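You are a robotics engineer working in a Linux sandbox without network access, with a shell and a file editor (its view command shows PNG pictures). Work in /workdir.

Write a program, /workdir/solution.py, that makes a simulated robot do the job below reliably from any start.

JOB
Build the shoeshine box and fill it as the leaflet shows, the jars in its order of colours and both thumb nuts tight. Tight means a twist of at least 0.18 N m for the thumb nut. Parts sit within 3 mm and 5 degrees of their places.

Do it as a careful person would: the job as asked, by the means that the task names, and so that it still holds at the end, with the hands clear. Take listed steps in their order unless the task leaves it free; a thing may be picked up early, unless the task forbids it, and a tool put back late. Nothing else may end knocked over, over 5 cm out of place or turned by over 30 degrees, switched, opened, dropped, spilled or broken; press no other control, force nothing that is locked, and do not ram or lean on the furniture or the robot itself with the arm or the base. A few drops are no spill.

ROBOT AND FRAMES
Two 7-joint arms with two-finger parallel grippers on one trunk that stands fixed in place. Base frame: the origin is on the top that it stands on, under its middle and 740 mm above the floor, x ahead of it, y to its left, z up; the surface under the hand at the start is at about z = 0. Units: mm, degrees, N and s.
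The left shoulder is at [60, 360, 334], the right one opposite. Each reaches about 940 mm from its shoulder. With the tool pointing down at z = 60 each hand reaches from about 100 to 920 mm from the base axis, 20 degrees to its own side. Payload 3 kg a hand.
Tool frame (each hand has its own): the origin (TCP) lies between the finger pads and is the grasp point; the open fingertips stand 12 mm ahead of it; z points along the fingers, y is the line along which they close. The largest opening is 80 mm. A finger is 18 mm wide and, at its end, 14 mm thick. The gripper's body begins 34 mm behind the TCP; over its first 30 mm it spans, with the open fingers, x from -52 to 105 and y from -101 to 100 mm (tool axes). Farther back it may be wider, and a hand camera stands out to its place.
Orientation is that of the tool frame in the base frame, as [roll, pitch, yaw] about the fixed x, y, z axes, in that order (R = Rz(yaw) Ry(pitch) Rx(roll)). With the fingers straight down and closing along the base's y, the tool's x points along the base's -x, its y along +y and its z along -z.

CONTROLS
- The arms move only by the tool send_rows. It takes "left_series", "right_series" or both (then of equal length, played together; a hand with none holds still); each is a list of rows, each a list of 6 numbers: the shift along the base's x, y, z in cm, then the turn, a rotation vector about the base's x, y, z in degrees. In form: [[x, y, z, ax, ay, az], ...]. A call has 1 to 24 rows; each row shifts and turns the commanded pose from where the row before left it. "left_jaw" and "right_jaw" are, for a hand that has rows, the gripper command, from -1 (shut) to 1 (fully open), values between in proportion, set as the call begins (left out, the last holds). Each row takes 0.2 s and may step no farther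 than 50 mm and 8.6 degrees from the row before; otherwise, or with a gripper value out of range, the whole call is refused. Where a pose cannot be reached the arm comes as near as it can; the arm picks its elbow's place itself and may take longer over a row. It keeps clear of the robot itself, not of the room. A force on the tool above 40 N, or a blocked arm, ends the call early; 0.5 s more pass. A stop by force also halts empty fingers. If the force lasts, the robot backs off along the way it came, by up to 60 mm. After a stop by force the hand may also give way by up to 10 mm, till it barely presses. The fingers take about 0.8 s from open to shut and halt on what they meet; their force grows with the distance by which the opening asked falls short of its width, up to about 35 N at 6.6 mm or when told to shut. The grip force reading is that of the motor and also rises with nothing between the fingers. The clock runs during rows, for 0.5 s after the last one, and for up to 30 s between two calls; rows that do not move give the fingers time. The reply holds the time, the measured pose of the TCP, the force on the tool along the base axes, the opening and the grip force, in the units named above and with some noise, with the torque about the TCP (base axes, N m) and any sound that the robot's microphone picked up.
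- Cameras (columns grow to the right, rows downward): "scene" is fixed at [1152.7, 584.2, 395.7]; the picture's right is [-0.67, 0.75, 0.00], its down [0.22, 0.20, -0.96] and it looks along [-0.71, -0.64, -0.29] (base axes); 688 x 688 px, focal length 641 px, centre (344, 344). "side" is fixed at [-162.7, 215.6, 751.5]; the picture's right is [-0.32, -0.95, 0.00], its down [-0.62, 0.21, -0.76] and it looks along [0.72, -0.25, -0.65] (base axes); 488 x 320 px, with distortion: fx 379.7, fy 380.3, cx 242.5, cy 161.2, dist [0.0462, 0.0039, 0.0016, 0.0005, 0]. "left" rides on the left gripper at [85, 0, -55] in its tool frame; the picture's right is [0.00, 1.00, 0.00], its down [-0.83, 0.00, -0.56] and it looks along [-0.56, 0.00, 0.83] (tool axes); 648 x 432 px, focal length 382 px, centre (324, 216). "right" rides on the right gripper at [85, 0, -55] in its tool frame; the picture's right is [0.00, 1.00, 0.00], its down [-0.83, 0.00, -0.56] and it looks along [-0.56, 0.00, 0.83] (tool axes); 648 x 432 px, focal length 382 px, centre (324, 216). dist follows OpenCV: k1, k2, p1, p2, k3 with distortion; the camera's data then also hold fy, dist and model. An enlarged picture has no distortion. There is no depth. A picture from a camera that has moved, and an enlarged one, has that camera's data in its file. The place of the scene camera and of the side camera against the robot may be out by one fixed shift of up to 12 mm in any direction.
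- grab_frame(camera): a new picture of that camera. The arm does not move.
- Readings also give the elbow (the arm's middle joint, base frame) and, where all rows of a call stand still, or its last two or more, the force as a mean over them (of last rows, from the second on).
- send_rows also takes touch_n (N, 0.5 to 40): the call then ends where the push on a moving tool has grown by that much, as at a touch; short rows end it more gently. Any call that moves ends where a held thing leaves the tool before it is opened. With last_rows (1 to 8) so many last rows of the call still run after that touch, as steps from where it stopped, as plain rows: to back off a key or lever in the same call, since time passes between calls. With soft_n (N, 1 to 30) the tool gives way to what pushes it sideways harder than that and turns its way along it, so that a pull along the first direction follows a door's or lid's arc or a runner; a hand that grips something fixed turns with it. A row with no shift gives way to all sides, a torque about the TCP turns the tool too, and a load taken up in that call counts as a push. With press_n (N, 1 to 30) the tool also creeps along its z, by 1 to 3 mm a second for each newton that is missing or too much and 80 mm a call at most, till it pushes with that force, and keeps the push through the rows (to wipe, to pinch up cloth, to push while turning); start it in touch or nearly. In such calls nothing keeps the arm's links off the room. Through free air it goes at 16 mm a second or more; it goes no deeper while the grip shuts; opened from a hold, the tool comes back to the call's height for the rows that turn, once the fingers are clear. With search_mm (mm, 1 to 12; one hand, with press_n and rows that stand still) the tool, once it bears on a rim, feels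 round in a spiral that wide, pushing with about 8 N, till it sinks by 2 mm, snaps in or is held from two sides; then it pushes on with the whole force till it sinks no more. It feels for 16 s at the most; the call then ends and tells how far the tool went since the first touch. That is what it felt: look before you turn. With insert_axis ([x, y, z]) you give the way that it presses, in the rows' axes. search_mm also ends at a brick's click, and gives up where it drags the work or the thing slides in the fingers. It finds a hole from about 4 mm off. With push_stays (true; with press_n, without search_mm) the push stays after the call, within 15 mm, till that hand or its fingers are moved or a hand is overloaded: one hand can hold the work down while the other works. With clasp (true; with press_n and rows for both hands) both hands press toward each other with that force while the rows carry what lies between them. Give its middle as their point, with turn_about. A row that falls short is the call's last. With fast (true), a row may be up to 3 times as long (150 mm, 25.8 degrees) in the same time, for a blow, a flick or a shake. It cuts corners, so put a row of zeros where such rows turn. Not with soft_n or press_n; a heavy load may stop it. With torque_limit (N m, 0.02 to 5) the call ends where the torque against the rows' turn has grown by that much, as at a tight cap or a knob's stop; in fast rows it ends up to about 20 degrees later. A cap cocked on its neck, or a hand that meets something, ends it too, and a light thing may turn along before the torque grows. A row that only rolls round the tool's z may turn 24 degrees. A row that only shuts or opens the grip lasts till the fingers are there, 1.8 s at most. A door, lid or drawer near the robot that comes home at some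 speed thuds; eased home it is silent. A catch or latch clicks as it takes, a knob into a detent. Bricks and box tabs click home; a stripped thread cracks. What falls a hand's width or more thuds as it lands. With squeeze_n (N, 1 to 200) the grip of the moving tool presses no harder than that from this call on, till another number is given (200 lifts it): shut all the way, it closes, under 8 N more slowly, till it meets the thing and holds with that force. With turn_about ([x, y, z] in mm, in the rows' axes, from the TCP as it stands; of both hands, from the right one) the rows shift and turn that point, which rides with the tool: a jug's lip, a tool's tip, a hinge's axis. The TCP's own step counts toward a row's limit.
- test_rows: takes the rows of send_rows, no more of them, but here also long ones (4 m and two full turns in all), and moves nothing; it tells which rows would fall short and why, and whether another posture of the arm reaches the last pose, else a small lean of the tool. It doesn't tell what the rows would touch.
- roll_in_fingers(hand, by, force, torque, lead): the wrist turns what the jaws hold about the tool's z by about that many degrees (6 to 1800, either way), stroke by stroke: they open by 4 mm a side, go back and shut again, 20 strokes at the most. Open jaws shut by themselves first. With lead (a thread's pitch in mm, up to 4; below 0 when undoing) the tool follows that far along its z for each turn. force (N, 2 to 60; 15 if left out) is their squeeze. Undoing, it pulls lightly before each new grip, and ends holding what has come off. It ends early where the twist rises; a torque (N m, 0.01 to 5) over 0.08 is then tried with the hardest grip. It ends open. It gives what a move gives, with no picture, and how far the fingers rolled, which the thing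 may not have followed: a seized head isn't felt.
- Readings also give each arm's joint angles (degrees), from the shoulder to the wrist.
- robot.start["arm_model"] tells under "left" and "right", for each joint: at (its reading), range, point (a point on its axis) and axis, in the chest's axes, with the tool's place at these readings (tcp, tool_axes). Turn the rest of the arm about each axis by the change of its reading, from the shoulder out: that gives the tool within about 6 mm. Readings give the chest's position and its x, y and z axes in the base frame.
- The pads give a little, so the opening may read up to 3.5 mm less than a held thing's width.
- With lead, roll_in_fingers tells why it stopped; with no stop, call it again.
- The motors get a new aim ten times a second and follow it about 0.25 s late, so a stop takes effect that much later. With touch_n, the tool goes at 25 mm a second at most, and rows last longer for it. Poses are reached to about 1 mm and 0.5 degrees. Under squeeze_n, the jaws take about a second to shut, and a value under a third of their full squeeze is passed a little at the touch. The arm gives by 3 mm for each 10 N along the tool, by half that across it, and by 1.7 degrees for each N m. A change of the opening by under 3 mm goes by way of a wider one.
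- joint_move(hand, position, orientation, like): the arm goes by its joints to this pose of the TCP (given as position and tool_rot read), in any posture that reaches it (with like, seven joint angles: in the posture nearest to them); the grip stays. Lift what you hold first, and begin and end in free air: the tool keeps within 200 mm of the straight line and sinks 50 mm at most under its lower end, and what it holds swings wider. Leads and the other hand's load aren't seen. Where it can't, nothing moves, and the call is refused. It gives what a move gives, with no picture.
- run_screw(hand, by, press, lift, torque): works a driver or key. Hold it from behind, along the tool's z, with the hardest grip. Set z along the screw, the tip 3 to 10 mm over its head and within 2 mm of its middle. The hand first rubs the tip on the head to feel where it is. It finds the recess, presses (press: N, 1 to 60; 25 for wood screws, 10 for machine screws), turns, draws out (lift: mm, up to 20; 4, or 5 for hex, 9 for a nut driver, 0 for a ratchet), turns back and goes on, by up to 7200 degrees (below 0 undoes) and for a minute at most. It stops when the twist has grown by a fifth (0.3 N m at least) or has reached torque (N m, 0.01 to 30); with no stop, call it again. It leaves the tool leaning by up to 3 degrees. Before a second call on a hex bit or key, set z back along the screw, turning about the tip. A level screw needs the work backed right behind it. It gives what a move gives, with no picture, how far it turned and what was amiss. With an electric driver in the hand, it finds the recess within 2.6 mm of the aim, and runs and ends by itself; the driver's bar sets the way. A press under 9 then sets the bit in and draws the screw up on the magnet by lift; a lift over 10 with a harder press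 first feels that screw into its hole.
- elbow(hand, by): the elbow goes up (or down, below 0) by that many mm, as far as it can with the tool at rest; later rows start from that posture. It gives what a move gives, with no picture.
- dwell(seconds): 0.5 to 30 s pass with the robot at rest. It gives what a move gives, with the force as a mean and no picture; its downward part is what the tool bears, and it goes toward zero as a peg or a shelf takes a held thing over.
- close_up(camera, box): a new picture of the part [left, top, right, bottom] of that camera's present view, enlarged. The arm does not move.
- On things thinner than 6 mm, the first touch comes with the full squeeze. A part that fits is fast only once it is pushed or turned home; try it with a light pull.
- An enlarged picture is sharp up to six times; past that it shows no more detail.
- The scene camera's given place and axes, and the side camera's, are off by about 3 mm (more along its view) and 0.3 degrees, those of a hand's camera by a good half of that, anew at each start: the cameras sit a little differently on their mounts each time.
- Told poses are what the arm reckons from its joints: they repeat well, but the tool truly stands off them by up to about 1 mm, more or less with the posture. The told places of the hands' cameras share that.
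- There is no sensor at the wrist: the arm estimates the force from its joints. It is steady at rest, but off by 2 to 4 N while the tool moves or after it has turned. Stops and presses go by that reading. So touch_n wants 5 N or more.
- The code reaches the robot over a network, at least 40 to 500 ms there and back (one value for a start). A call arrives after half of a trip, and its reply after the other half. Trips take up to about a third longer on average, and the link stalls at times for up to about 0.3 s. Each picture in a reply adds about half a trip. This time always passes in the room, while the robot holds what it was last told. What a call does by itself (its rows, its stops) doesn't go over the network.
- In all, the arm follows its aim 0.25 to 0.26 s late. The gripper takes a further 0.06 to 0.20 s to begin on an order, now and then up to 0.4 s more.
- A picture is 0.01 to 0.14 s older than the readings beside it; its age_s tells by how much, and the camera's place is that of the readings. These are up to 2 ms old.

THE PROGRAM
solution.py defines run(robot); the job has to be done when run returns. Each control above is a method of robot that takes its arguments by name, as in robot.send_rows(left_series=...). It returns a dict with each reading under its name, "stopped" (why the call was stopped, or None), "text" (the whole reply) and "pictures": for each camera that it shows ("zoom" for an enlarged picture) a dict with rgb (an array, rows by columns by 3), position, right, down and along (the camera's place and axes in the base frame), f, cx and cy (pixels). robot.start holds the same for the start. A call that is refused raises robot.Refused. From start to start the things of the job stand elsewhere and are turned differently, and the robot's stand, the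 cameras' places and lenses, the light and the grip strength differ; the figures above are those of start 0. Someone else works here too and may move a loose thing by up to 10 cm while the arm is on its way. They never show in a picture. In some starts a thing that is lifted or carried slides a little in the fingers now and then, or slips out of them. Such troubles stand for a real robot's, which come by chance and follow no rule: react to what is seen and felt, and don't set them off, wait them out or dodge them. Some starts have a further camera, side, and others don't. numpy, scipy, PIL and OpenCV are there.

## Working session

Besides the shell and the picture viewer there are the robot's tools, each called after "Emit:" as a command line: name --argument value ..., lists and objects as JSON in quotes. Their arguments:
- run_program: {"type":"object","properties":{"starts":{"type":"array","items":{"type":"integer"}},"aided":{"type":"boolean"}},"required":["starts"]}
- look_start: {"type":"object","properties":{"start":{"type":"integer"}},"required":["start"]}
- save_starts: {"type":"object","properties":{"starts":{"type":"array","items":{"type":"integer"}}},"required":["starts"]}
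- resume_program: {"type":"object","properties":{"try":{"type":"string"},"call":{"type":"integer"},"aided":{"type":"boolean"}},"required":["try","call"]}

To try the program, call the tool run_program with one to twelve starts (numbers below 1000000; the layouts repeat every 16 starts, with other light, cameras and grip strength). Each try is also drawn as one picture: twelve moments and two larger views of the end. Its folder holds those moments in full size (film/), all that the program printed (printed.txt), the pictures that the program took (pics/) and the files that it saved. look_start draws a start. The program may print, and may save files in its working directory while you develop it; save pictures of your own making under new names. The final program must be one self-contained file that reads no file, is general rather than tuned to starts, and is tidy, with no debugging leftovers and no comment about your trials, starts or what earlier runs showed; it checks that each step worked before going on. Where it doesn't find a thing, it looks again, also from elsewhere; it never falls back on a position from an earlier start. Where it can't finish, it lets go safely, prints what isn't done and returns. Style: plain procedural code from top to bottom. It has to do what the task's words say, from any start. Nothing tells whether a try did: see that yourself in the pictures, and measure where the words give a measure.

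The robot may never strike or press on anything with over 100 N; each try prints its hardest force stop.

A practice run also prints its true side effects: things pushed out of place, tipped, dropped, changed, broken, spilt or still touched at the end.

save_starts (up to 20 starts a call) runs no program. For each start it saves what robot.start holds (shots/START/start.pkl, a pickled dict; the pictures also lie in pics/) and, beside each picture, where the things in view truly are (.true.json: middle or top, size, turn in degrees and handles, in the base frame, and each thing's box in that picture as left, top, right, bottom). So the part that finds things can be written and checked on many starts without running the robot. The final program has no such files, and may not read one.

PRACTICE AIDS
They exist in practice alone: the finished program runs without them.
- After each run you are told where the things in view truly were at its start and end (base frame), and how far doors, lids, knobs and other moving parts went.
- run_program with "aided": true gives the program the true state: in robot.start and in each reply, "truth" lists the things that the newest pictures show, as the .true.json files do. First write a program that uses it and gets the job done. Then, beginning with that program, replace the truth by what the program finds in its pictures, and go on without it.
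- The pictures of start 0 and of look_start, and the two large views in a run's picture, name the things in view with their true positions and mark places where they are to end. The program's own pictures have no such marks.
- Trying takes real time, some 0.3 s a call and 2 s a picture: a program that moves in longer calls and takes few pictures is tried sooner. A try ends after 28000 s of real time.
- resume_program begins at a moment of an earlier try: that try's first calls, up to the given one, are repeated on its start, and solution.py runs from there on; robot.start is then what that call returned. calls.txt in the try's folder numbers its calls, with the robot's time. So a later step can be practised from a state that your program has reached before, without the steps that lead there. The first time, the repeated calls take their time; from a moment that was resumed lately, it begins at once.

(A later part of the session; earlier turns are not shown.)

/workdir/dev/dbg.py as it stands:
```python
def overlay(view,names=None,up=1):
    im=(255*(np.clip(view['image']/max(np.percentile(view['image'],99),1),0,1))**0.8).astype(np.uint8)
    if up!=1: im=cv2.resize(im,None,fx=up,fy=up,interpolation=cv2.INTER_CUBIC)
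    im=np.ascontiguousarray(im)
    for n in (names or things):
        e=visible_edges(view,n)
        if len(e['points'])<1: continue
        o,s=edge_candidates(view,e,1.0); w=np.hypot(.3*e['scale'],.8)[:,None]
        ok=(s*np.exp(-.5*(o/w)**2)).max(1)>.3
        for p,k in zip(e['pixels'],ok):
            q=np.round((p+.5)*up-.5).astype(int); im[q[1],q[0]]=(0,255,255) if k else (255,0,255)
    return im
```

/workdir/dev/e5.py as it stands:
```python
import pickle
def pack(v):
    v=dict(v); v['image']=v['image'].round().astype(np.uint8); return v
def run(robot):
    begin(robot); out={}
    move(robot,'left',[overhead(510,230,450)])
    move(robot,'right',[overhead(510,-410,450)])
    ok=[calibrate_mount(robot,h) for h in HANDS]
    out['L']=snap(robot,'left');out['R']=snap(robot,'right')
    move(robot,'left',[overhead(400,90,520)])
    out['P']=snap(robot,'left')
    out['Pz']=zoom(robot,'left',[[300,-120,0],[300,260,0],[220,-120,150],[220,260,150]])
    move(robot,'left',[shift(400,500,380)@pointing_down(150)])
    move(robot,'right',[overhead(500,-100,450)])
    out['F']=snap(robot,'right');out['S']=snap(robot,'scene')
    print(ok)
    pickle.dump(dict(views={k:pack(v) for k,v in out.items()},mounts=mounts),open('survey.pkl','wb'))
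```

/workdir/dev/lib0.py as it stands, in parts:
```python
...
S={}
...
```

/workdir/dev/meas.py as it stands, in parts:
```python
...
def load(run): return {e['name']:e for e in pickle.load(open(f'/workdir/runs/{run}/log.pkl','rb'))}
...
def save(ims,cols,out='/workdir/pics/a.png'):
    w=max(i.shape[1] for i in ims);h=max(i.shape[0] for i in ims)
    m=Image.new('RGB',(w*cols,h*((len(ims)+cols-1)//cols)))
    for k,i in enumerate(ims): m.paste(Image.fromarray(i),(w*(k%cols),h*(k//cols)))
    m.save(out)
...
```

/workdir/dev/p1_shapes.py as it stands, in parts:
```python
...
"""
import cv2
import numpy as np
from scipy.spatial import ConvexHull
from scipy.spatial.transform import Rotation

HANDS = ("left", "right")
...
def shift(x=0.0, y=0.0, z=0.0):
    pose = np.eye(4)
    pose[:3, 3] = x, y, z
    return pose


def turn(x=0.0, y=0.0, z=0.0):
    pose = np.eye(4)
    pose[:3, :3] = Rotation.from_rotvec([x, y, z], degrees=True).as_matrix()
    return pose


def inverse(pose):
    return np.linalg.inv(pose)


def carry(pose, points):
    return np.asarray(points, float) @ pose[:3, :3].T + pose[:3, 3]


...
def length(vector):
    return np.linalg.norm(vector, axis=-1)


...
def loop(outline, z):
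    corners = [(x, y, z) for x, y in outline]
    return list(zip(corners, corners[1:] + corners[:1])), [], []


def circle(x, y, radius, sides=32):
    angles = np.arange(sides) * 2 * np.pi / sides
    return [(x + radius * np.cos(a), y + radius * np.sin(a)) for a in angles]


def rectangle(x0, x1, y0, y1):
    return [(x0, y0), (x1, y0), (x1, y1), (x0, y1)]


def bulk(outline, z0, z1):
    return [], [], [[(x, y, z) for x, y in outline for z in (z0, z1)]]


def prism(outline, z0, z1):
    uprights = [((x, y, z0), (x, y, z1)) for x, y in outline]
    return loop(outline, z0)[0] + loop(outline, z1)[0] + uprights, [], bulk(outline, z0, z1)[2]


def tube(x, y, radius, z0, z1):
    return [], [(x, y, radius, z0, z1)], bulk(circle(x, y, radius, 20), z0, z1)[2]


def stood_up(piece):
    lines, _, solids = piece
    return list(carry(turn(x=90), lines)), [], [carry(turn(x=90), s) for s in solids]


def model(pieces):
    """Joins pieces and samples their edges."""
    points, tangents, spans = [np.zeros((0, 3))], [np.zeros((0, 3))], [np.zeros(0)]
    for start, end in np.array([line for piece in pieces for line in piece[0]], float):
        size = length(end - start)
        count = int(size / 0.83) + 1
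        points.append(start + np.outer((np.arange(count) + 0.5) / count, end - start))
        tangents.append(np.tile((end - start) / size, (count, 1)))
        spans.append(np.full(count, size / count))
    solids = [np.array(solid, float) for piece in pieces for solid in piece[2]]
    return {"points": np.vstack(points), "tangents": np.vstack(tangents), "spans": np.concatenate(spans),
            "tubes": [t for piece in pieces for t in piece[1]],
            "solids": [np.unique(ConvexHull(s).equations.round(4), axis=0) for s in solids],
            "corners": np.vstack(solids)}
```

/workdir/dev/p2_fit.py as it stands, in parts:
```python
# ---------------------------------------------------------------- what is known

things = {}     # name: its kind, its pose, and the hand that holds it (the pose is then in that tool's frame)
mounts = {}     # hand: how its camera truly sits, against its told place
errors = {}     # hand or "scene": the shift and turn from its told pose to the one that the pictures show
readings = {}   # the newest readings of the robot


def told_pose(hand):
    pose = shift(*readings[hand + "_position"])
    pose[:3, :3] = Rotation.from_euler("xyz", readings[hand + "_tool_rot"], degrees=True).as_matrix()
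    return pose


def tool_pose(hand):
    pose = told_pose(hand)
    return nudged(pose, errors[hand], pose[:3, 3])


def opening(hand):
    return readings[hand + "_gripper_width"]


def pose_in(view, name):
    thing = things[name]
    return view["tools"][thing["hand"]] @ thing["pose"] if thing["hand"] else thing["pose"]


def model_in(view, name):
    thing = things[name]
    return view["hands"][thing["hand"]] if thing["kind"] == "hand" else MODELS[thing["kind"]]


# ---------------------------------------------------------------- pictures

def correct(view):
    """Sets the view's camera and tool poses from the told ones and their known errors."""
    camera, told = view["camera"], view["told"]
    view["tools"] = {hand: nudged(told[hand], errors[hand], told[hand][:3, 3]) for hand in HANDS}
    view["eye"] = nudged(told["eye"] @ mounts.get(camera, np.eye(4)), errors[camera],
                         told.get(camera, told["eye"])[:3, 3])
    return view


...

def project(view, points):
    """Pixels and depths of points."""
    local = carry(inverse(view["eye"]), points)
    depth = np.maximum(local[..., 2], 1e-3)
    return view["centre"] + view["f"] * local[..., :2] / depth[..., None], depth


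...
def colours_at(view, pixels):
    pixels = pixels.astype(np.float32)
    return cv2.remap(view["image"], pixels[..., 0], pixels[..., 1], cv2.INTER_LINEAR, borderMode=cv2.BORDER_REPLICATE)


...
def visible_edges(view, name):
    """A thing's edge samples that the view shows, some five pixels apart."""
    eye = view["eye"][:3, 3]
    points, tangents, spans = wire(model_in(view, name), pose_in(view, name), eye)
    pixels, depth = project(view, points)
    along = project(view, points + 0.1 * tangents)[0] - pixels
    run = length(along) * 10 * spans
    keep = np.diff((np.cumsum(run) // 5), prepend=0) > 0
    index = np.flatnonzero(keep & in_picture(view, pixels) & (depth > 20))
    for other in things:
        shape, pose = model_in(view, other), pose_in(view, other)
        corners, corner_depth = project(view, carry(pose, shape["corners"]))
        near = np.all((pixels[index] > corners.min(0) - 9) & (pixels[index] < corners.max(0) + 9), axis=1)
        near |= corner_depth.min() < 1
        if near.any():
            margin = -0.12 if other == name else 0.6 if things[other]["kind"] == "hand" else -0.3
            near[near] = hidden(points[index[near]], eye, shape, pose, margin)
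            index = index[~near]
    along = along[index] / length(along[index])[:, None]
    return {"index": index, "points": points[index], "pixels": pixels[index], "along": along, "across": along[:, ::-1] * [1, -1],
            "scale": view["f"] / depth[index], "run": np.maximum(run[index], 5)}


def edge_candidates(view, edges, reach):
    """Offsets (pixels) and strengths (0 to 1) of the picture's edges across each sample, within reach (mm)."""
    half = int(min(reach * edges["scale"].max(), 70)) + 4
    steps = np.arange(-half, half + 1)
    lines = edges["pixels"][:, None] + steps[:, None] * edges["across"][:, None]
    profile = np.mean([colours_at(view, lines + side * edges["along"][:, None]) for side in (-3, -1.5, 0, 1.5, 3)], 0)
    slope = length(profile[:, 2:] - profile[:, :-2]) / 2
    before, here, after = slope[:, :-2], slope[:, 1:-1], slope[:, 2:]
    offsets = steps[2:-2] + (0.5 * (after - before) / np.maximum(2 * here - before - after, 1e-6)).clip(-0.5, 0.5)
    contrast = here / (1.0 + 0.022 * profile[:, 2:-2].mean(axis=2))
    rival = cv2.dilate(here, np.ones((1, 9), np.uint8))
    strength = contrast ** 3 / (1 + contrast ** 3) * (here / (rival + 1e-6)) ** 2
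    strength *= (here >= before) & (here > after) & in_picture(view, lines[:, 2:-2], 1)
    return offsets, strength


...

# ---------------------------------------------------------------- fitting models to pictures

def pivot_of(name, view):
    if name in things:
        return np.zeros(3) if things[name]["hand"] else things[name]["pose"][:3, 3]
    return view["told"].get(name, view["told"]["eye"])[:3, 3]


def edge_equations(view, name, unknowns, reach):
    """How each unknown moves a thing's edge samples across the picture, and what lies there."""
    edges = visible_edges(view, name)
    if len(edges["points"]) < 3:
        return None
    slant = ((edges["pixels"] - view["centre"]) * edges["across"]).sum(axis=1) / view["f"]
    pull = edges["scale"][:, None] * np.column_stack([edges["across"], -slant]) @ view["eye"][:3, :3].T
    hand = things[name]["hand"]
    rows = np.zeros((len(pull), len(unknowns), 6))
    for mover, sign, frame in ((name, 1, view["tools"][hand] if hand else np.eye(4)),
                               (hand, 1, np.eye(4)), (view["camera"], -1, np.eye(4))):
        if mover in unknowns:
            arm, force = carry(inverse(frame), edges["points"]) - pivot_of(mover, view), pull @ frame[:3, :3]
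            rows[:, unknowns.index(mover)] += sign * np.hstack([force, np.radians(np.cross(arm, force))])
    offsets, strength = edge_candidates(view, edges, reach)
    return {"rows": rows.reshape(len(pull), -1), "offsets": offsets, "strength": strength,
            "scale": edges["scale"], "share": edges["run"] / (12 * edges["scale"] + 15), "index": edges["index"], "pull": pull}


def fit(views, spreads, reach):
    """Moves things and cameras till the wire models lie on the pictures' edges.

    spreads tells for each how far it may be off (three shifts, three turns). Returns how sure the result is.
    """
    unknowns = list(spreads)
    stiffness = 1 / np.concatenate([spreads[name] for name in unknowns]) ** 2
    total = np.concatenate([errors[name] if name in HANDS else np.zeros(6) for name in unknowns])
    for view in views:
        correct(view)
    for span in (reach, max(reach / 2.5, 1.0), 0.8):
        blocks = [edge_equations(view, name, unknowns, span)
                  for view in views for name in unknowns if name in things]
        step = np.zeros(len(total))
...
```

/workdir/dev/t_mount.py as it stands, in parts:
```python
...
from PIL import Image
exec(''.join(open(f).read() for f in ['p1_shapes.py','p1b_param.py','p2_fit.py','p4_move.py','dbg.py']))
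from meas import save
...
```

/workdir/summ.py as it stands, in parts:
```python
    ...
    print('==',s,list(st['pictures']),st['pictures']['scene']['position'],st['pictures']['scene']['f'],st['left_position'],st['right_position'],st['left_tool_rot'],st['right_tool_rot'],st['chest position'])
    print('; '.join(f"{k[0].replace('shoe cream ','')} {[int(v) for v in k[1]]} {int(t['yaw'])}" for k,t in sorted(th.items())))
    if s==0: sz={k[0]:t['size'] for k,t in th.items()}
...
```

View /workdir/pics/a.png

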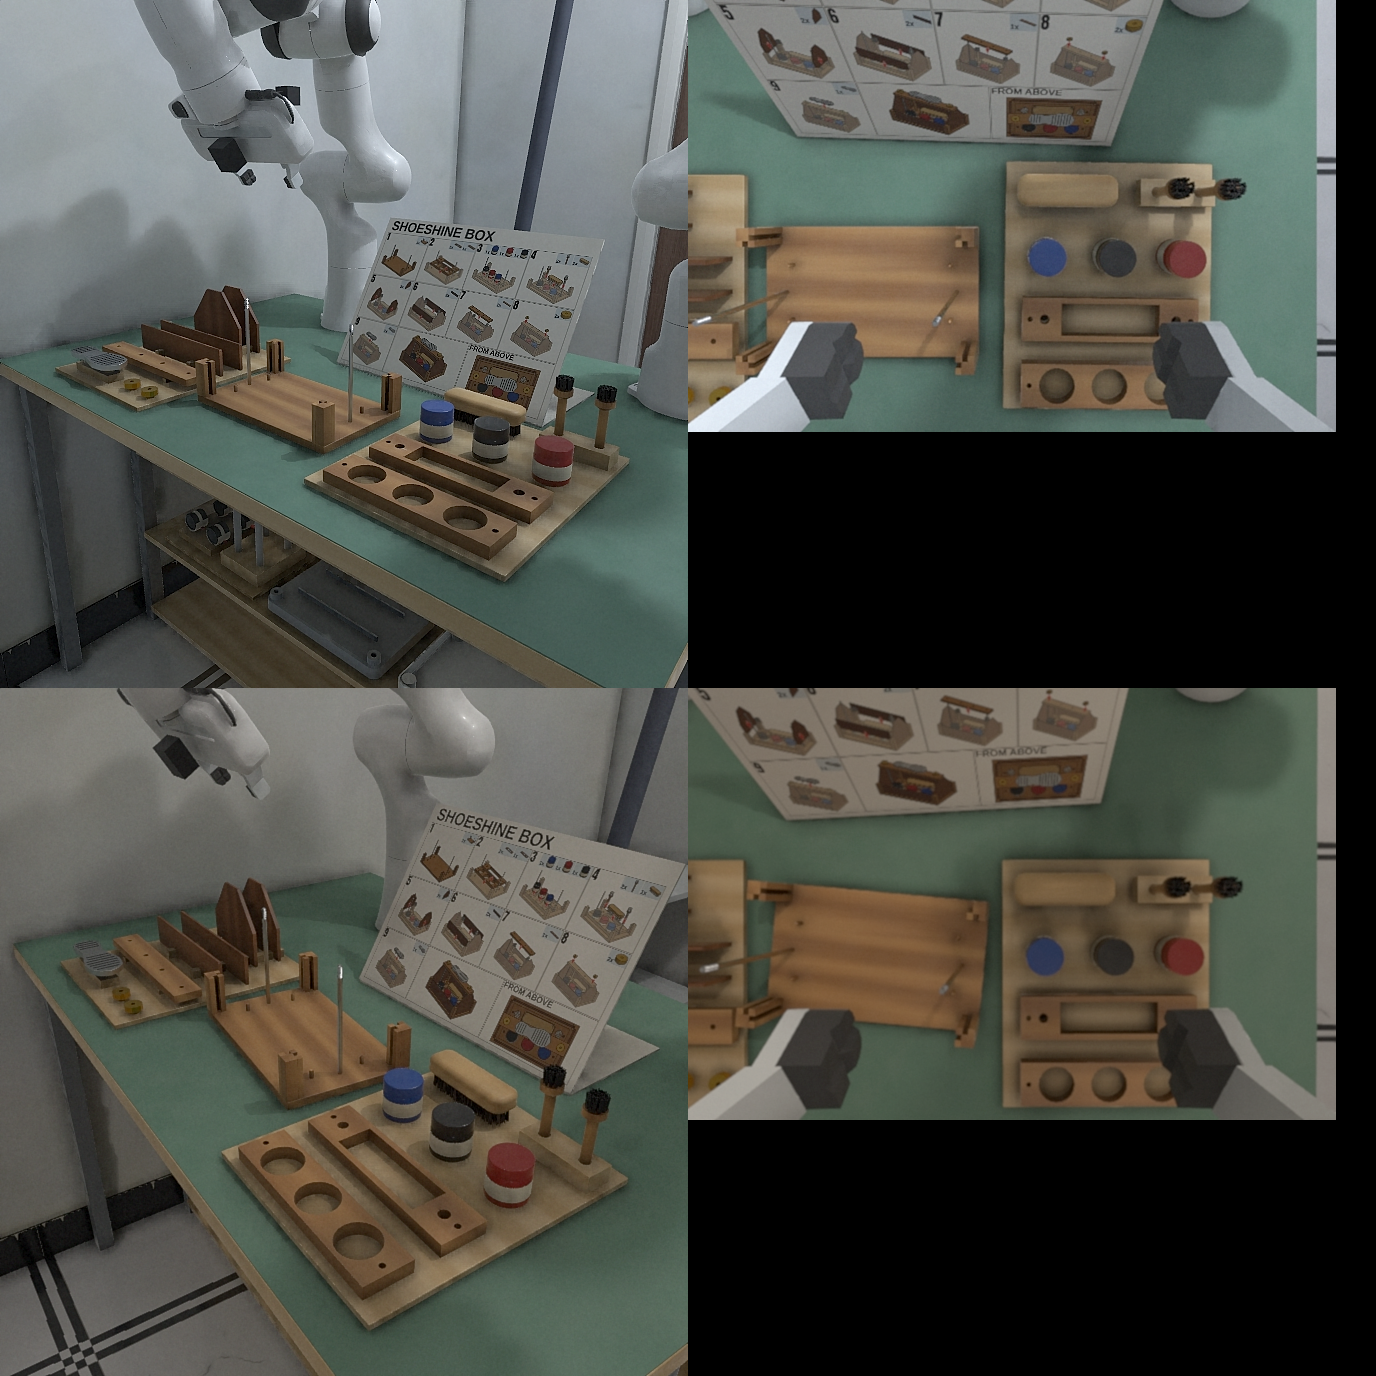

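```bash
cd /workdir/dev; export OMP_NUM_THREADS=1 OPENBLAS_NUM_THREADS=1
cat > t_leaf.py <<'E'
import json,pickle,sys
exec(''.join(open(f).read() for f in ['p1_shapes.py','p1b_param.py','p2_fit.py','p4_move.py','dbg.py']))
from meas import save
from scipy.optimize import least_squares
obs={0:([(389,218),(603,239),(338,360.5),(540,426)],[(109,137),(422,146)]),3:([(435,113),(686,175),(361,292),(574,404)],[(98,133),(412,114)])}
ims=[]
for s,(a,b) in obs.items():
    V=pickle.load(open(f'../runs/008_start{s}/survey.pkl','rb'))['views']
    def pose(p): return shift(p[0],p[1],2)@turn(z=p[2])@turn(x=90-p[3])
    def res(p):
        C=carry(pose(p),[(-p[4]/2,p[5],0),(p[4]/2,p[5],0),(-p[4]/2,0,0),(p[4]/2,0,0)])
        return np.concatenate([(project(V['S'],C+p[6:9])[0]-a).ravel(),(project(V['P'],C[2:])[0]-b).ravel(),p[6:9]/6])
    r=least_squares(res,[280,0,90,25,420,297,0,0,0]); print(r.x.round(1),r.fun.round(1))
    u,v=np.meshgrid(np.arange(-220,220,1/3),np.arange(200,-10,-1/3))
    q=project(V['P'],carry(pose(r.x),np.stack([u,v,0*u],-1)))[0].astype(np.float32)
    im=cv2.remap(V['P']['image'],q[...,0],q[...,1],cv2.INTER_CUBIC); im=np.clip(im*1.9,0,255).astype(np.uint8)
    for g in range(-200,220,20): cv2.line(im,((g+220)*3,600),((g+220)*3,612),(255,0,255)); cv2.putText(im,str(g),((g+220)*3,625),0,.35,(255,255,0))
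    for g in range(0,200,20): cv2.line(im,(0,(200-g)*3),(20,(200-g)*3),(255,0,255)); cv2.putText(im,str(g),(0,(200-g)*3),0,.35,(255,255,0))
    ims.append(im)
save(ims,1)
E
python3 t_leaf.py
```

```text
[299.8  12.6  88.1  29.6 422.4 299.8  -1.9  -1.9  -1.3] [ 0.2  0.3 -0.2 -0.3 -1.1  1.4  1.  -1.1  0.3 -0.8 -0.3  0.7 -0.3 -0.3
 -0.2]
[ 2.771e+02 -1.600e+00  9.350e+01  2.880e+01  4.218e+02  2.998e+02
 -2.100e+00 -3.000e-01 -1.180e+01] [-0.   0.   0.  -0.  -0.3 -1.9  0.1  1.1  0.7  0.2 -0.7 -0.2 -0.4 -0.
 -2. ]
```

View /workdir/pics/a.png

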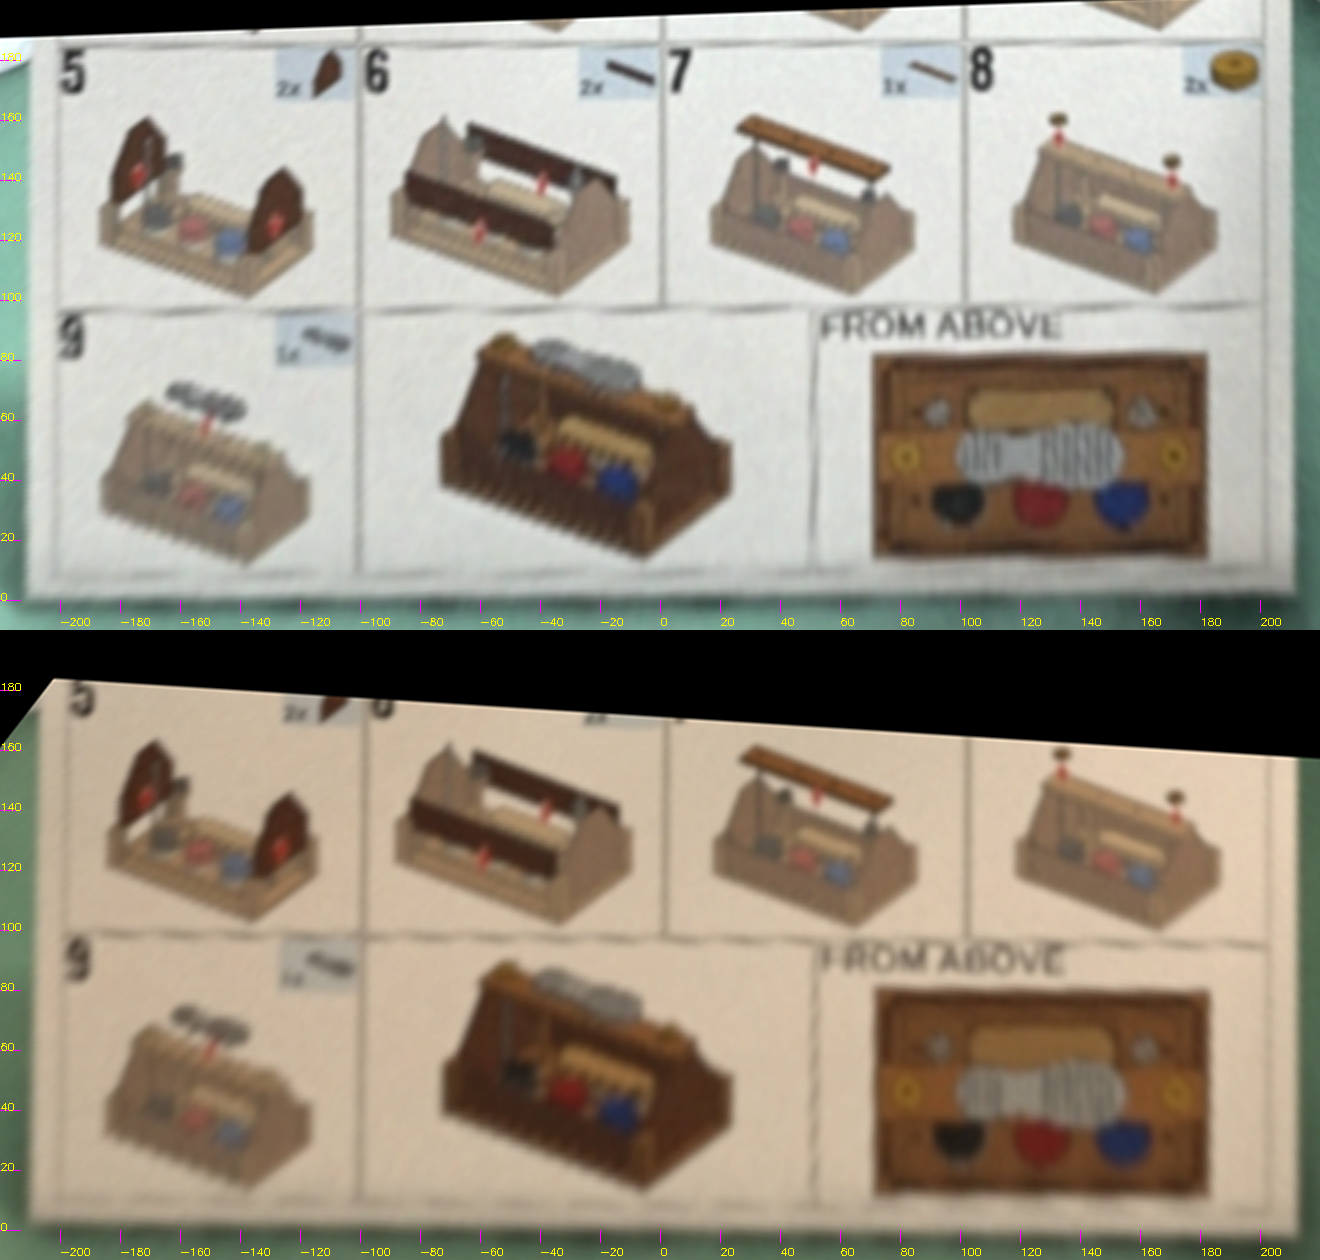

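```bash
cd /workdir/dev; mkdir -p old; cp p1_shapes.py p1b_param.py p2_fit.py p4_move.py dbg.py old/; mv e1.py e2.py e3.py e4.py e5.py cal1.py cal2.py calib.py lib0.py p1b_param.py t_leaf.py old/
python3 - <<'E'
s=open('p1_shapes.py').read()
s=s.replace("from scipy.spatial import ConvexHull\n","from scipy.spatial import ConvexHull, cKDTree\n")
s=s[:s.index("def model(pieces)")]
s+='''def skin(corners):
    """Points some 3 mm apart on the faces of a convex body."""
    points = []
    for a, b, c in corners[ConvexHull(corners).simplices]:
        u, v = np.meshgrid(*(np.linspace(0, 1, int(length(side) / 3) + 2) for side in (b - a, c - a)))
        inside = u + v <= 1
        points.append(a + np.outer(u[inside], b - a) + np.outer(v[inside], c - a))
    points = np.vstack(points)
    return points[np.unique((points // 3) @ [1, 1e3, 1e6], return_index=True)[1]]


def model(pieces):
    """Joins pieces and samples their edges."""
    points, tangents, spans = [], [], []
    for start, end in np.array([line for piece in pieces for line in piece[0]], float):
        size = length(end - start)
        count = int(size / 0.83) + 1
        points.append(start + np.outer((np.arange(count) + 0.5) / count, end - start))
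        tangents.append(np.tile((end - start) / size, (count, 1)))
        spans.append(np.full(count, size / count))
    solids = [np.array(solid, float) for piece in pieces for solid in piece[2]]
    return {"points": np.vstack(points), "tangents": np.vstack(tangents), "spans": np.concatenate(spans),
            "tubes": [t for piece in pieces for t in piece[1]],
            "solids": [np.unique(ConvexHull(s).equations.round(4), axis=0) for s in solids],
            "corners": np.vstack(solids), "skin": np.vstack([skin(solid) for solid in solids])}


'''
s=s.replace('''def stood_up(piece):
    lines, _, solids = piece
    return list(carry(turn(x=90), lines)), [], [carry(turn(x=90), s) for s in solids]
''','''def stood_up(piece, angle):
    lines, _, solids = piece
    return list(carry(turn(x=angle), lines)), [], [carry(turn(x=angle), s) for s in solids]
''').replace('import cv2\n','from functools import lru_cache\n\nimport cv2\n')
open('p1_shapes.py','w').write(s)
E
cat > p1b_models.py <<'E'
def frame_model():
    post = [(0, 0), (22, 0), (22, 7.55), (15, 7.55), (15, 14.35), (22, 14.35),
            (22, 22), (14.35, 22), (14.35, 15), (7.55, 15), (7.55, 22), (0, 22)]
    blocks = [(0, 22, 0, 7.55), (0, 7.55, 0, 22), (0, 15, 0, 15), (14.35, 22, 14.35, 22)]
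    pieces = [prism(rectangle(-140, 140, -86, 86), 0, 11.2)]
    for sx in (-1, 1):
        pieces += [tube(sx * 112, 0, 3, 12, 160), loop(circle(sx * 112, 0, 3), 145)]
        for sy in (-1, 1):
            outlines = [[(sx * (140 - x), sy * (86 - y)) for x, y in outline]
                        for outline in [post] + [rectangle(*block) for block in blocks]]
            pieces += [tube(sx * 104, sy * 36, 3, 12, 20), (prism(outlines[0], 12, 68)[0], [], [])]
            pieces += [bulk(outline, 12, 68) for outline in outlines[1:]]
    return model(pieces)


def plate_model(half_length, half_width, height, holes, pockets=()):
    outlines = [circle(x, 0, radius) for x, radius in holes] + list(pockets)
    return model([prism(rectangle(-half_length, half_length, -half_width, half_width), 0, height)]
                 + [loop(outline, height) for outline in outlines])


def brush_model():
    angles = np.radians([90 * quarter + a for quarter in range(4) for a in np.linspace(0.01, 89.99, 7)])
    outline = np.array([(48.5 * np.sign(x) + 14 * x, 6 * np.sign(y) + 14 * y)
                        for x, y in zip(np.cos(angles), np.sin(angles))])
    return model([loop(outline, 29), bulk(outline * [0.96, 0.9], 0, 35)])


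def footrest_model():
    half = [(-72, 0), (-66, 15), (-57, 20), (-48, 21), (-18, 16.2), (30, 27.7), (54, 24), (66, 13.5)]
    sole = half + [(72, 0)] + [(x, -y) for x, y in half[:0:-1]]
    ribs = [(-62.3, 14), (-53.7, 17), (-45, 17), (-36.3, 15.5), (3.9, 17.7), (12.9, 19.8),
            (21.9, 22), (30.9, 23.8), (39.9, 22.7), (48.9, 21.3), (57.9, 17.3)]
    pieces = [loop(sole, 31.25), loop(sole, 23.2)]
    pieces += [loop(rectangle(x - 1.25, x + 1.25, -y, y), 32) for x, y in ribs]
    for side in (-1, 1):
        pieces += [bulk([(x, y) for x, y in sole if side * (x + 18) >= 0], 23.2, 31.25),
                   tube(35 * side, 0, 8, 12, 24), tube(35 * side, 0, 4, 0, 12)]
    return model(pieces)


@lru_cache(maxsize=64)
def hand_model(width):
    pieces = [bulk(rectangle(-21, 21, -101, 101), -100, -34), bulk(rectangle(-53, -29, -18, 18), -80, -43),
              bulk(rectangle(70, 110, -13, 13), -80, -57), bulk(circle(0, 0, 50, 12), -220, -100)]
    edges = [[(8.7, 9.5, -5.5), (8.7, 9.5, 10)], [(8.7, 14.47, -5.5), (8.7, 14.3, 10)],
             [(8.7, 1, 10.05), (8.7, 9, 10.05)], [(8.7, 8.07, -5.5), (-8, 8.07, -5.5)],
             [(-8.7, 1, -5.5), (-8.7, 8, -5.5)], [(8.7, 15.86, -5.5), (10.5, 25.1, -22)]]
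    pad = bulk(rectangle(-8.7, 8.7, 0, 14.4), -5.5, 11.5)[2][0]
    shank = [(side * x, y, z) for side in (-1, 1) for x, y, z in
             [(8.7, 8.1, -5.5), (8.7, 15.8, -5.5), (10.5, 18, -22), (10.5, 25, -22), (10.5, 18, -34), (10.5, 25, -34)]]
    for side in (-1, 1):
        finger = np.diag([1, side, 1, 1]) @ shift(y=width / 2)
        pieces.append((list(carry(finger, edges)), [], [carry(finger, pad), carry(finger, shank)]))
    return model(pieces)


LEAFLET_SLOPE = 60.5
MODELS = {
    "frame": frame_model(),
    "jar holder": plate_model(114, 28, 16, [(-104, 3.25), (-68, 23.3), (0, 23.3), (68, 23.3), (104, 3.25)]),
    "brush holder": plate_model(114, 28, 16, [(-104, 3.25), (-85, 6.25), (85, 6.25), (104, 3.25)],
                                [rectangle(-63.5, 63.5, -21, 21)]),
    "top bar": plate_model(136, 22, 12, [(-112, 3.3), (-35, 4), (35, 4), (112, 3.3)]),
    "side panel": plate_model(123.8, 2.85, 50, []),
    "end panel": model([stood_up(prism([(-70.5, 0), (70.5, 0), (70.5, 59.5), (22.5, 122), (-22.5, 122),
                                        (-70.5, 59.5)], -2.85, 2.85), 90)]),
    "jar": model([tube(0, 0, 22.7, 0, 32), tube(0, 0, 22.5, 33, 47.4), loop(circle(0, 0, 22.5, 48), 47.4),
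                  loop(circle(0, 0, 22.7, 48), 8.6), loop(circle(0, 0, 22.7, 48), 27)]),
    "dauber": model([tube(0, 0, 6, 24, 77), tube(0, 0, 12.3, 77, 86), loop(circle(0, 0, 12.3), 77),
                     loop(circle(0, 0, 12.3), 86), bulk(circle(0, 0, 11.5, 12), 85, 103),
                     bulk(circle(0, 0, 6, 12), 0, 24)]),
    "brush": brush_model(),
    "nut": model([prism(circle(0, 0, 13.45, 12), 5, 14), loop(circle(0, 0, 3), 14), tube(0, 0, 7, 0, 5)]),
    "footrest": footrest_model(),
    "leaflet": model([stood_up(piece, LEAFLET_SLOPE) for piece in (
        (loop(rectangle(-211, 211, 0, 299), 0)[0], [], bulk(rectangle(-211, 211, 0, 299), -3, 0)[2]),
        loop(rectangle(71, 182, 13.5, 81.5), 0))]),
}


E
python3 - <<'E'
s=open('p2_fit.py').read()
head='''# ---------------------------------------------------------------- what is known

things = {}     # name: its kind, what it is on (a hand, "frame" or None) and its pose on that
mounts = {}     # camera: how it truly sits, against its told place
readings = {}   # the newest readings of the robot


def tool_pose(hand):
    pose = shift(*readings[hand + "_position"])
    pose[:3, :3] = Rotation.from_euler("xyz", readings[hand + "_tool_rot"], degrees=True).as_matrix()
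    return pose


def opening(hand):
    return readings[hand + "_gripper_width"]


def carrier_pose(carrier, view=None):
    if carrier in HANDS:
        return view["tools"][carrier] if view else tool_pose(carrier)
    return things[carrier]["pose"] if carrier else np.eye(4)


def pose_of(name, view=None):
    """A thing's pose in the base frame, now or when the view was taken."""
    return carrier_pose(things[name]["on"], view) @ things[name]["pose"]


def shape_of(name, view=None):
    thing = things[name]
    if thing["kind"] == "hand":
        return hand_model(round(view["openings"][thing["on"]] if view else opening(thing["on"])))
    return MODELS[thing["kind"]]


def attach(name, carrier):
    """From now on the thing moves with that carrier."""
    things[name].update(pose=inverse(carrier_pose(carrier)) @ pose_of(name), on=carrier)


# ---------------------------------------------------------------- pictures

def make_view(picture, camera):
    told = shift(*picture["position"])
    told[:3, :3] = Rotation.from_matrix(np.column_stack([picture[k] for k in ("right", "down", "along")])).as_matrix()
    image = cv2.GaussianBlur(np.asarray(picture["rgb"], np.float32), (0, 0), 0.7)
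    smooth = cv2.blur(image, (1, 7))
    return {"camera": camera, "image": image, "grain": np.median(length(smooth[:, 2:] - smooth[:, :-2])) / 2,
            "f": picture["f"], "centre": np.array([picture["cx"], picture["cy"]]) - 0.5, "told": told,
            "tools": {hand: tool_pose(hand) for hand in HANDS}, "openings": {hand: opening(hand) for hand in HANDS}}


def eye_pose(view):
    return view["told"] @ mounts[view["camera"]]


'''
mid=s[s.index("def project(view"):s.index("# ---------------------------------------------------------------- fitting")]
mid=mid.replace('view["eye"]','eye_pose(view)').replace('model_in(view, name)','shape_of(name, view)').replace('pose_in(view, name)','pose_of(name, view)').replace('model_in(view, other)','shape_of(other, view)').replace('pose_in(view, other)','pose_of(other, view)')
mid=mid.replace('contrast = here / (1.0 + 0.022 * profile[:, 2:-2].mean(axis=2))','contrast = here / faintest(view, profile[:, 2:-2])')
mid=mid.replace('def edge_candidates(','''def faintest(view, colours):
    """The change of colour a pixel below which grain and shading can pass for an edge."""
    return 0.4 + 2 * view["grain"] + 0.016 * colours.mean(axis=-1)


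def edge_candidates(''')
mid=mid.replace('''{"index": index, "points": points[index], "pixels": pixels[index], "along": along, "across": along[:, ::-1] * [1, -1],''','''{"points": points[index], "pixels": pixels[index], "along": along, "across": along[:, ::-1] * [1, -1],''')
tail='''# ---------------------------------------------------------------- fitting models to pictures

def edge_equations(view, name, unknowns, reach):
    """How each unknown moves a thing's edge samples across the picture, and what lies there."""
    edges = visible_edges(view, name)
    if len(edges["points"]) < 3:
        return None
    slant = ((edges["pixels"] - view["centre"]) * edges["across"]).sum(axis=1) / view["f"]
    pull = edges["scale"][:, None] * np.column_stack([edges["across"], -slant]) @ eye_pose(view)[:3, :3].T
    rows = np.zeros((len(pull), len(unknowns), 6))
    for column, mover in enumerate(unknowns):
        if mover in (name, things[name]["on"], view["camera"]):
            sign, axes = (1, pose_of(mover, view)) if mover in things else (-1, eye_pose(view))
            arm, force = carry(inverse(axes), edges["points"]), pull @ axes[:3, :3]
            rows[:, column] = sign * np.hstack([force, np.radians(np.cross(arm, force))])
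    offsets, strength = edge_candidates(view, edges, reach)
    return {"rows": rows.reshape(len(pull), -1), "offsets": offsets, "strength": strength,
            "scale": edges["scale"], "share": edges["run"] / (12 * edges["scale"] + 15)}


def fit(views, spreads, reach):
    """Moves things (and the scene camera) till the wire models lie on the pictures' edges.

    spreads tells for each how far it may be off: three shifts and three turns, in its own axes.
    Returns how unsure each of these still is.
    """
    unknowns = list(spreads)
    names = [name for name, thing in things.items() if name in spreads or thing["on"] in spreads]
    stiffness = 1 / np.concatenate([spreads[name] for name in unknowns]) ** 2
    total = np.zeros(len(stiffness))
    for span in (reach, max(reach / 2.5, 1.0), 0.8):
        blocks = [edge_equations(view, name, unknowns, span) for view in views for name in names]
        step = np.zeros(len(total))
        for blur in np.geomspace(span / 2, max(span / 8, 0.15), 10):
            matrix, vector = np.diag(stiffness), -stiffness * total
            for block in filter(None, blocks):
                width = np.hypot(blur * block["scale"], 0.7)[:, None]
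                miss = block["offsets"] - (block["rows"] @ step)[:, None]
                votes = block["strength"] * np.exp(-0.5 * (miss / width) ** 2)
                vote = votes.sum(axis=1) + 1e-9
                weight = vote / (vote + 0.25) * block["share"] / ((0.15 * block["scale"]) ** 2 + 0.35 ** 2)
                matrix += block["rows"].T @ (weight[:, None] * block["rows"])
                vector += block["rows"].T @ (weight * (votes * block["offsets"]).sum(axis=1) / vote)
            step = np.linalg.solve(matrix, vector)
        total += step
        for name, change in zip(unknowns, step.reshape(-1, 6)):
            store, key = (things[name], "pose") if name in things else (mounts, name)
            store[key] = store[key] @ shift(*change[:3]) @ turn(*change[3:])
    return dict(zip(unknowns, np.sqrt(np.diag(np.linalg.inv(matrix))).reshape(-1, 6)))


'''
open('p2_fit.py','w').write(head+mid+tail)
E
cat > off.py <<'E'
# offline helpers
import json,pickle,sys,time,glob,os
from PIL import Image
os.chdir('/workdir/dev')
exec(''.join(open(f).read() for f in ['p1_shapes.py','p1b_models.py','p2_fit.py','p3_find.py','p4_move.py','p5_job.py','dbg.py'] if os.path.exists(f)))
from meas import save
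np.set_printoptions(suppress=True,linewidth=200,precision=2)
def reset():
    for st in (things,mounts,readings): st.clear()
    mounts.update({c:np.eye(4) for c in (*HANDS,'scene')})
    things.update({h+' hand':{'kind':'hand','pose':np.eye(4),'on':h} for h in HANDS})
def old_survey(s):
    reset(); S=pickle.load(open(f'../runs/008_start{s}/survey.pkl','rb')); mounts.update(S['mounts']); V={}
    for k,v in S['views'].items():
        im=v['image'].astype(np.float32); sm=cv2.blur(im,(1,7))
        V[k]=dict(camera=v['camera'],image=im,grain=np.median(length(sm[:,2:]-sm[:,:-2]))/2,f=v['f'],centre=v['centre'],told=v['told']['eye'],tools={h:v['told'][h] for h in HANDS},openings={h:80 for h in HANDS})
    return V
KIND={'shine box frame':'frame','buffing brush':'brush','thumb nut':'nut'}
def truth_of(s):
    out={}
    for f in glob.glob(f'../shots/{s}/pics/*.true.json'):
        for t in json.load(open(f))['things']:
            n=KIND.get(t['name'],t['name']).replace(' shoe cream','')
            out[(n,tuple(t['centre']))]=shift(*t['centre'][:2],t['foot_top_z'][0])@turn(z=t['yaw'])
    return [(k[0],p) for k,p in out.items()]
E
cat > t_col.py <<'E'
exec(open('off.py').read())
PT={'frame':[(x,y,11) for x in(-60,0,60) for y in(-50,0,50)],'jar holder':[(x,y,15) for x in(-98,-34,34,98) for y in(-19,19)],'brush holder':[(x,y,15) for x in(-100,-74,74,100) for y in(-17,17)],
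'top bar':[(x,y,11) for x in(-90,-60,0,60,90) for y in(-10,10)],'side panel':[(x,0,45) for x in range(-100,101,40)],'end panel':[(x,0,z) for x in(-20,0,20) for z in(100,115)],
'jar':[(x,y,44) for x in(-9,9) for y in(-9,9)],'dauber':[(x,y,98) for x in(-4,4) for y in(-4,4)],'brush':[(x,y,33) for x in(-45,0,45) for y in(-7,7)],'nut':[(x,y,12) for x,y in circle(0,0,8,6)],'footrest':[(x,y,30) for x in(-26,-16,-6) for y in(-8,8)]}
res={}
for s in [0,1,2,3,4,6,8,10,12,13]:
    V=old_survey(s)
    for n,p in truth_of(s)+[('table',shift(680,0,0)),('board',None)]:
        if n=='board': p=dict(truth_of(s))['black jar']@shift(42,0,0)
        v=V['F' if n in('frame','table') else 'L' if p[1,3]>0 else 'R']
        w=np.median(colours_at(v,project(v,carry(v['tools'][v['camera']],[(8.7,sd*52,z) for sd in(-1,1) for z in(-2,2,6)]))[0][None])[0],0)
        med=np.median(v['image'].mean(2))
        c=np.median(colours_at(v,project(v,carry(p,PT.get(n.split()[-1] if n.endswith('jar') else n,[(0,0,0)])))[0][None])[0],0)
        q=c/w*w.mean(); res.setdefault(n,[]).append([*(q/q.sum())[[0,2]]*100,np.log(c.mean()/med),np.log(c.mean()/w.mean()),*(c/c.sum())[[0,2]]*100])
    print(s,[round(float(V[k]['grain']),2) for k in 'LRS'],end=';')
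print()
for n,r in res.items(): print(n.ljust(13),np.mean(r,0),np.std(r,0))
E
export OMP_NUM_THREADS=1 OPENBLAS_NUM_THREADS=1; time python3 t_col.py
```

```text
0 [0.75, 0.82, 0.92];1 [0.46, 0.9, 0.75];2 [0.46, 0.88, 0.75];3 [0.48, 0.69, 0.93];4 [0.96, 0.56, 0.63];6 [0.52, 0.56, 0.66];8 [0.47, 0.55, 0.82];10 [0.98, 0.51, 0.94];12 [0.91, 0.44, 1.05];13 [0.92, 0.98, 0.63];
frame         [45.72 21.9   0.11 -0.64 45.06 22.18] [0.4  0.32 0.02 0.08 0.82 0.85]
side panel    [46.31 22.66 -0.29 -0.96 45.49 23.  ] [1.   0.91 0.11 0.1  1.12 1.12]
end panel     [50.53 18.93 -0.76 -1.43 49.69 19.25] [2.12 1.81 0.11 0.16 2.33 2.07]
dauber        [35.59 31.34 -1.48 -1.94 35.3  31.26] [1.53 1.24 0.32 0.34 2.44 1.92]
jar holder    [45.52 22.05 -0.1  -0.57 45.15 22.01] [0.58 0.62 0.11 0.16 1.29 0.97]
brush holder  [45.58 22.03 -0.12 -0.59 45.21 21.99] [0.4  0.37 0.07 0.12 1.42 1.05]
black jar     [34.02 32.67 -0.85 -1.31 33.73 32.58] [0.54 0.48 0.03 0.07 1.62 1.45]
red jar       [54.41 22.27 -0.29 -0.75 54.06 22.29] [2.83 1.52 0.07 0.09 3.48 2.11]
blue jar      [21.39 50.36 -0.37 -0.83 21.21 50.2 ] [0.97 1.13 0.02 0.07 1.26 1.47]
brush         [43.05 23.08  0.26 -0.2  42.69 23.03] [0.39 0.28 0.05 0.07 1.43 1.02]
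top bar       [46.45 21.28  0.05 -0.62 45.62 21.59] [0.57 0.5  0.02 0.09 1.01 1.01]
footrest      [33.53 33.26  0.29 -0.38 32.8  33.6 ] [0.27 0.21 0.06 0.14 0.83 0.96]
nut           [51.32 10.98  0.02 -0.64 50.47 11.17] [0.59 0.71 0.19 0.27 1.09 1.06]
table         [29.37 32.4   0.05 -0.7  28.82 32.67] [0.3  0.22 0.03 0.1  0.75 1.03]
board         [40.87 25.2  -0.01 -0.47 40.51 25.14] [0.36 0.32 0.07 0.12 1.48 1.19]
real	0m2.808s
user	0m2.444s
sys	0m0.167s
```

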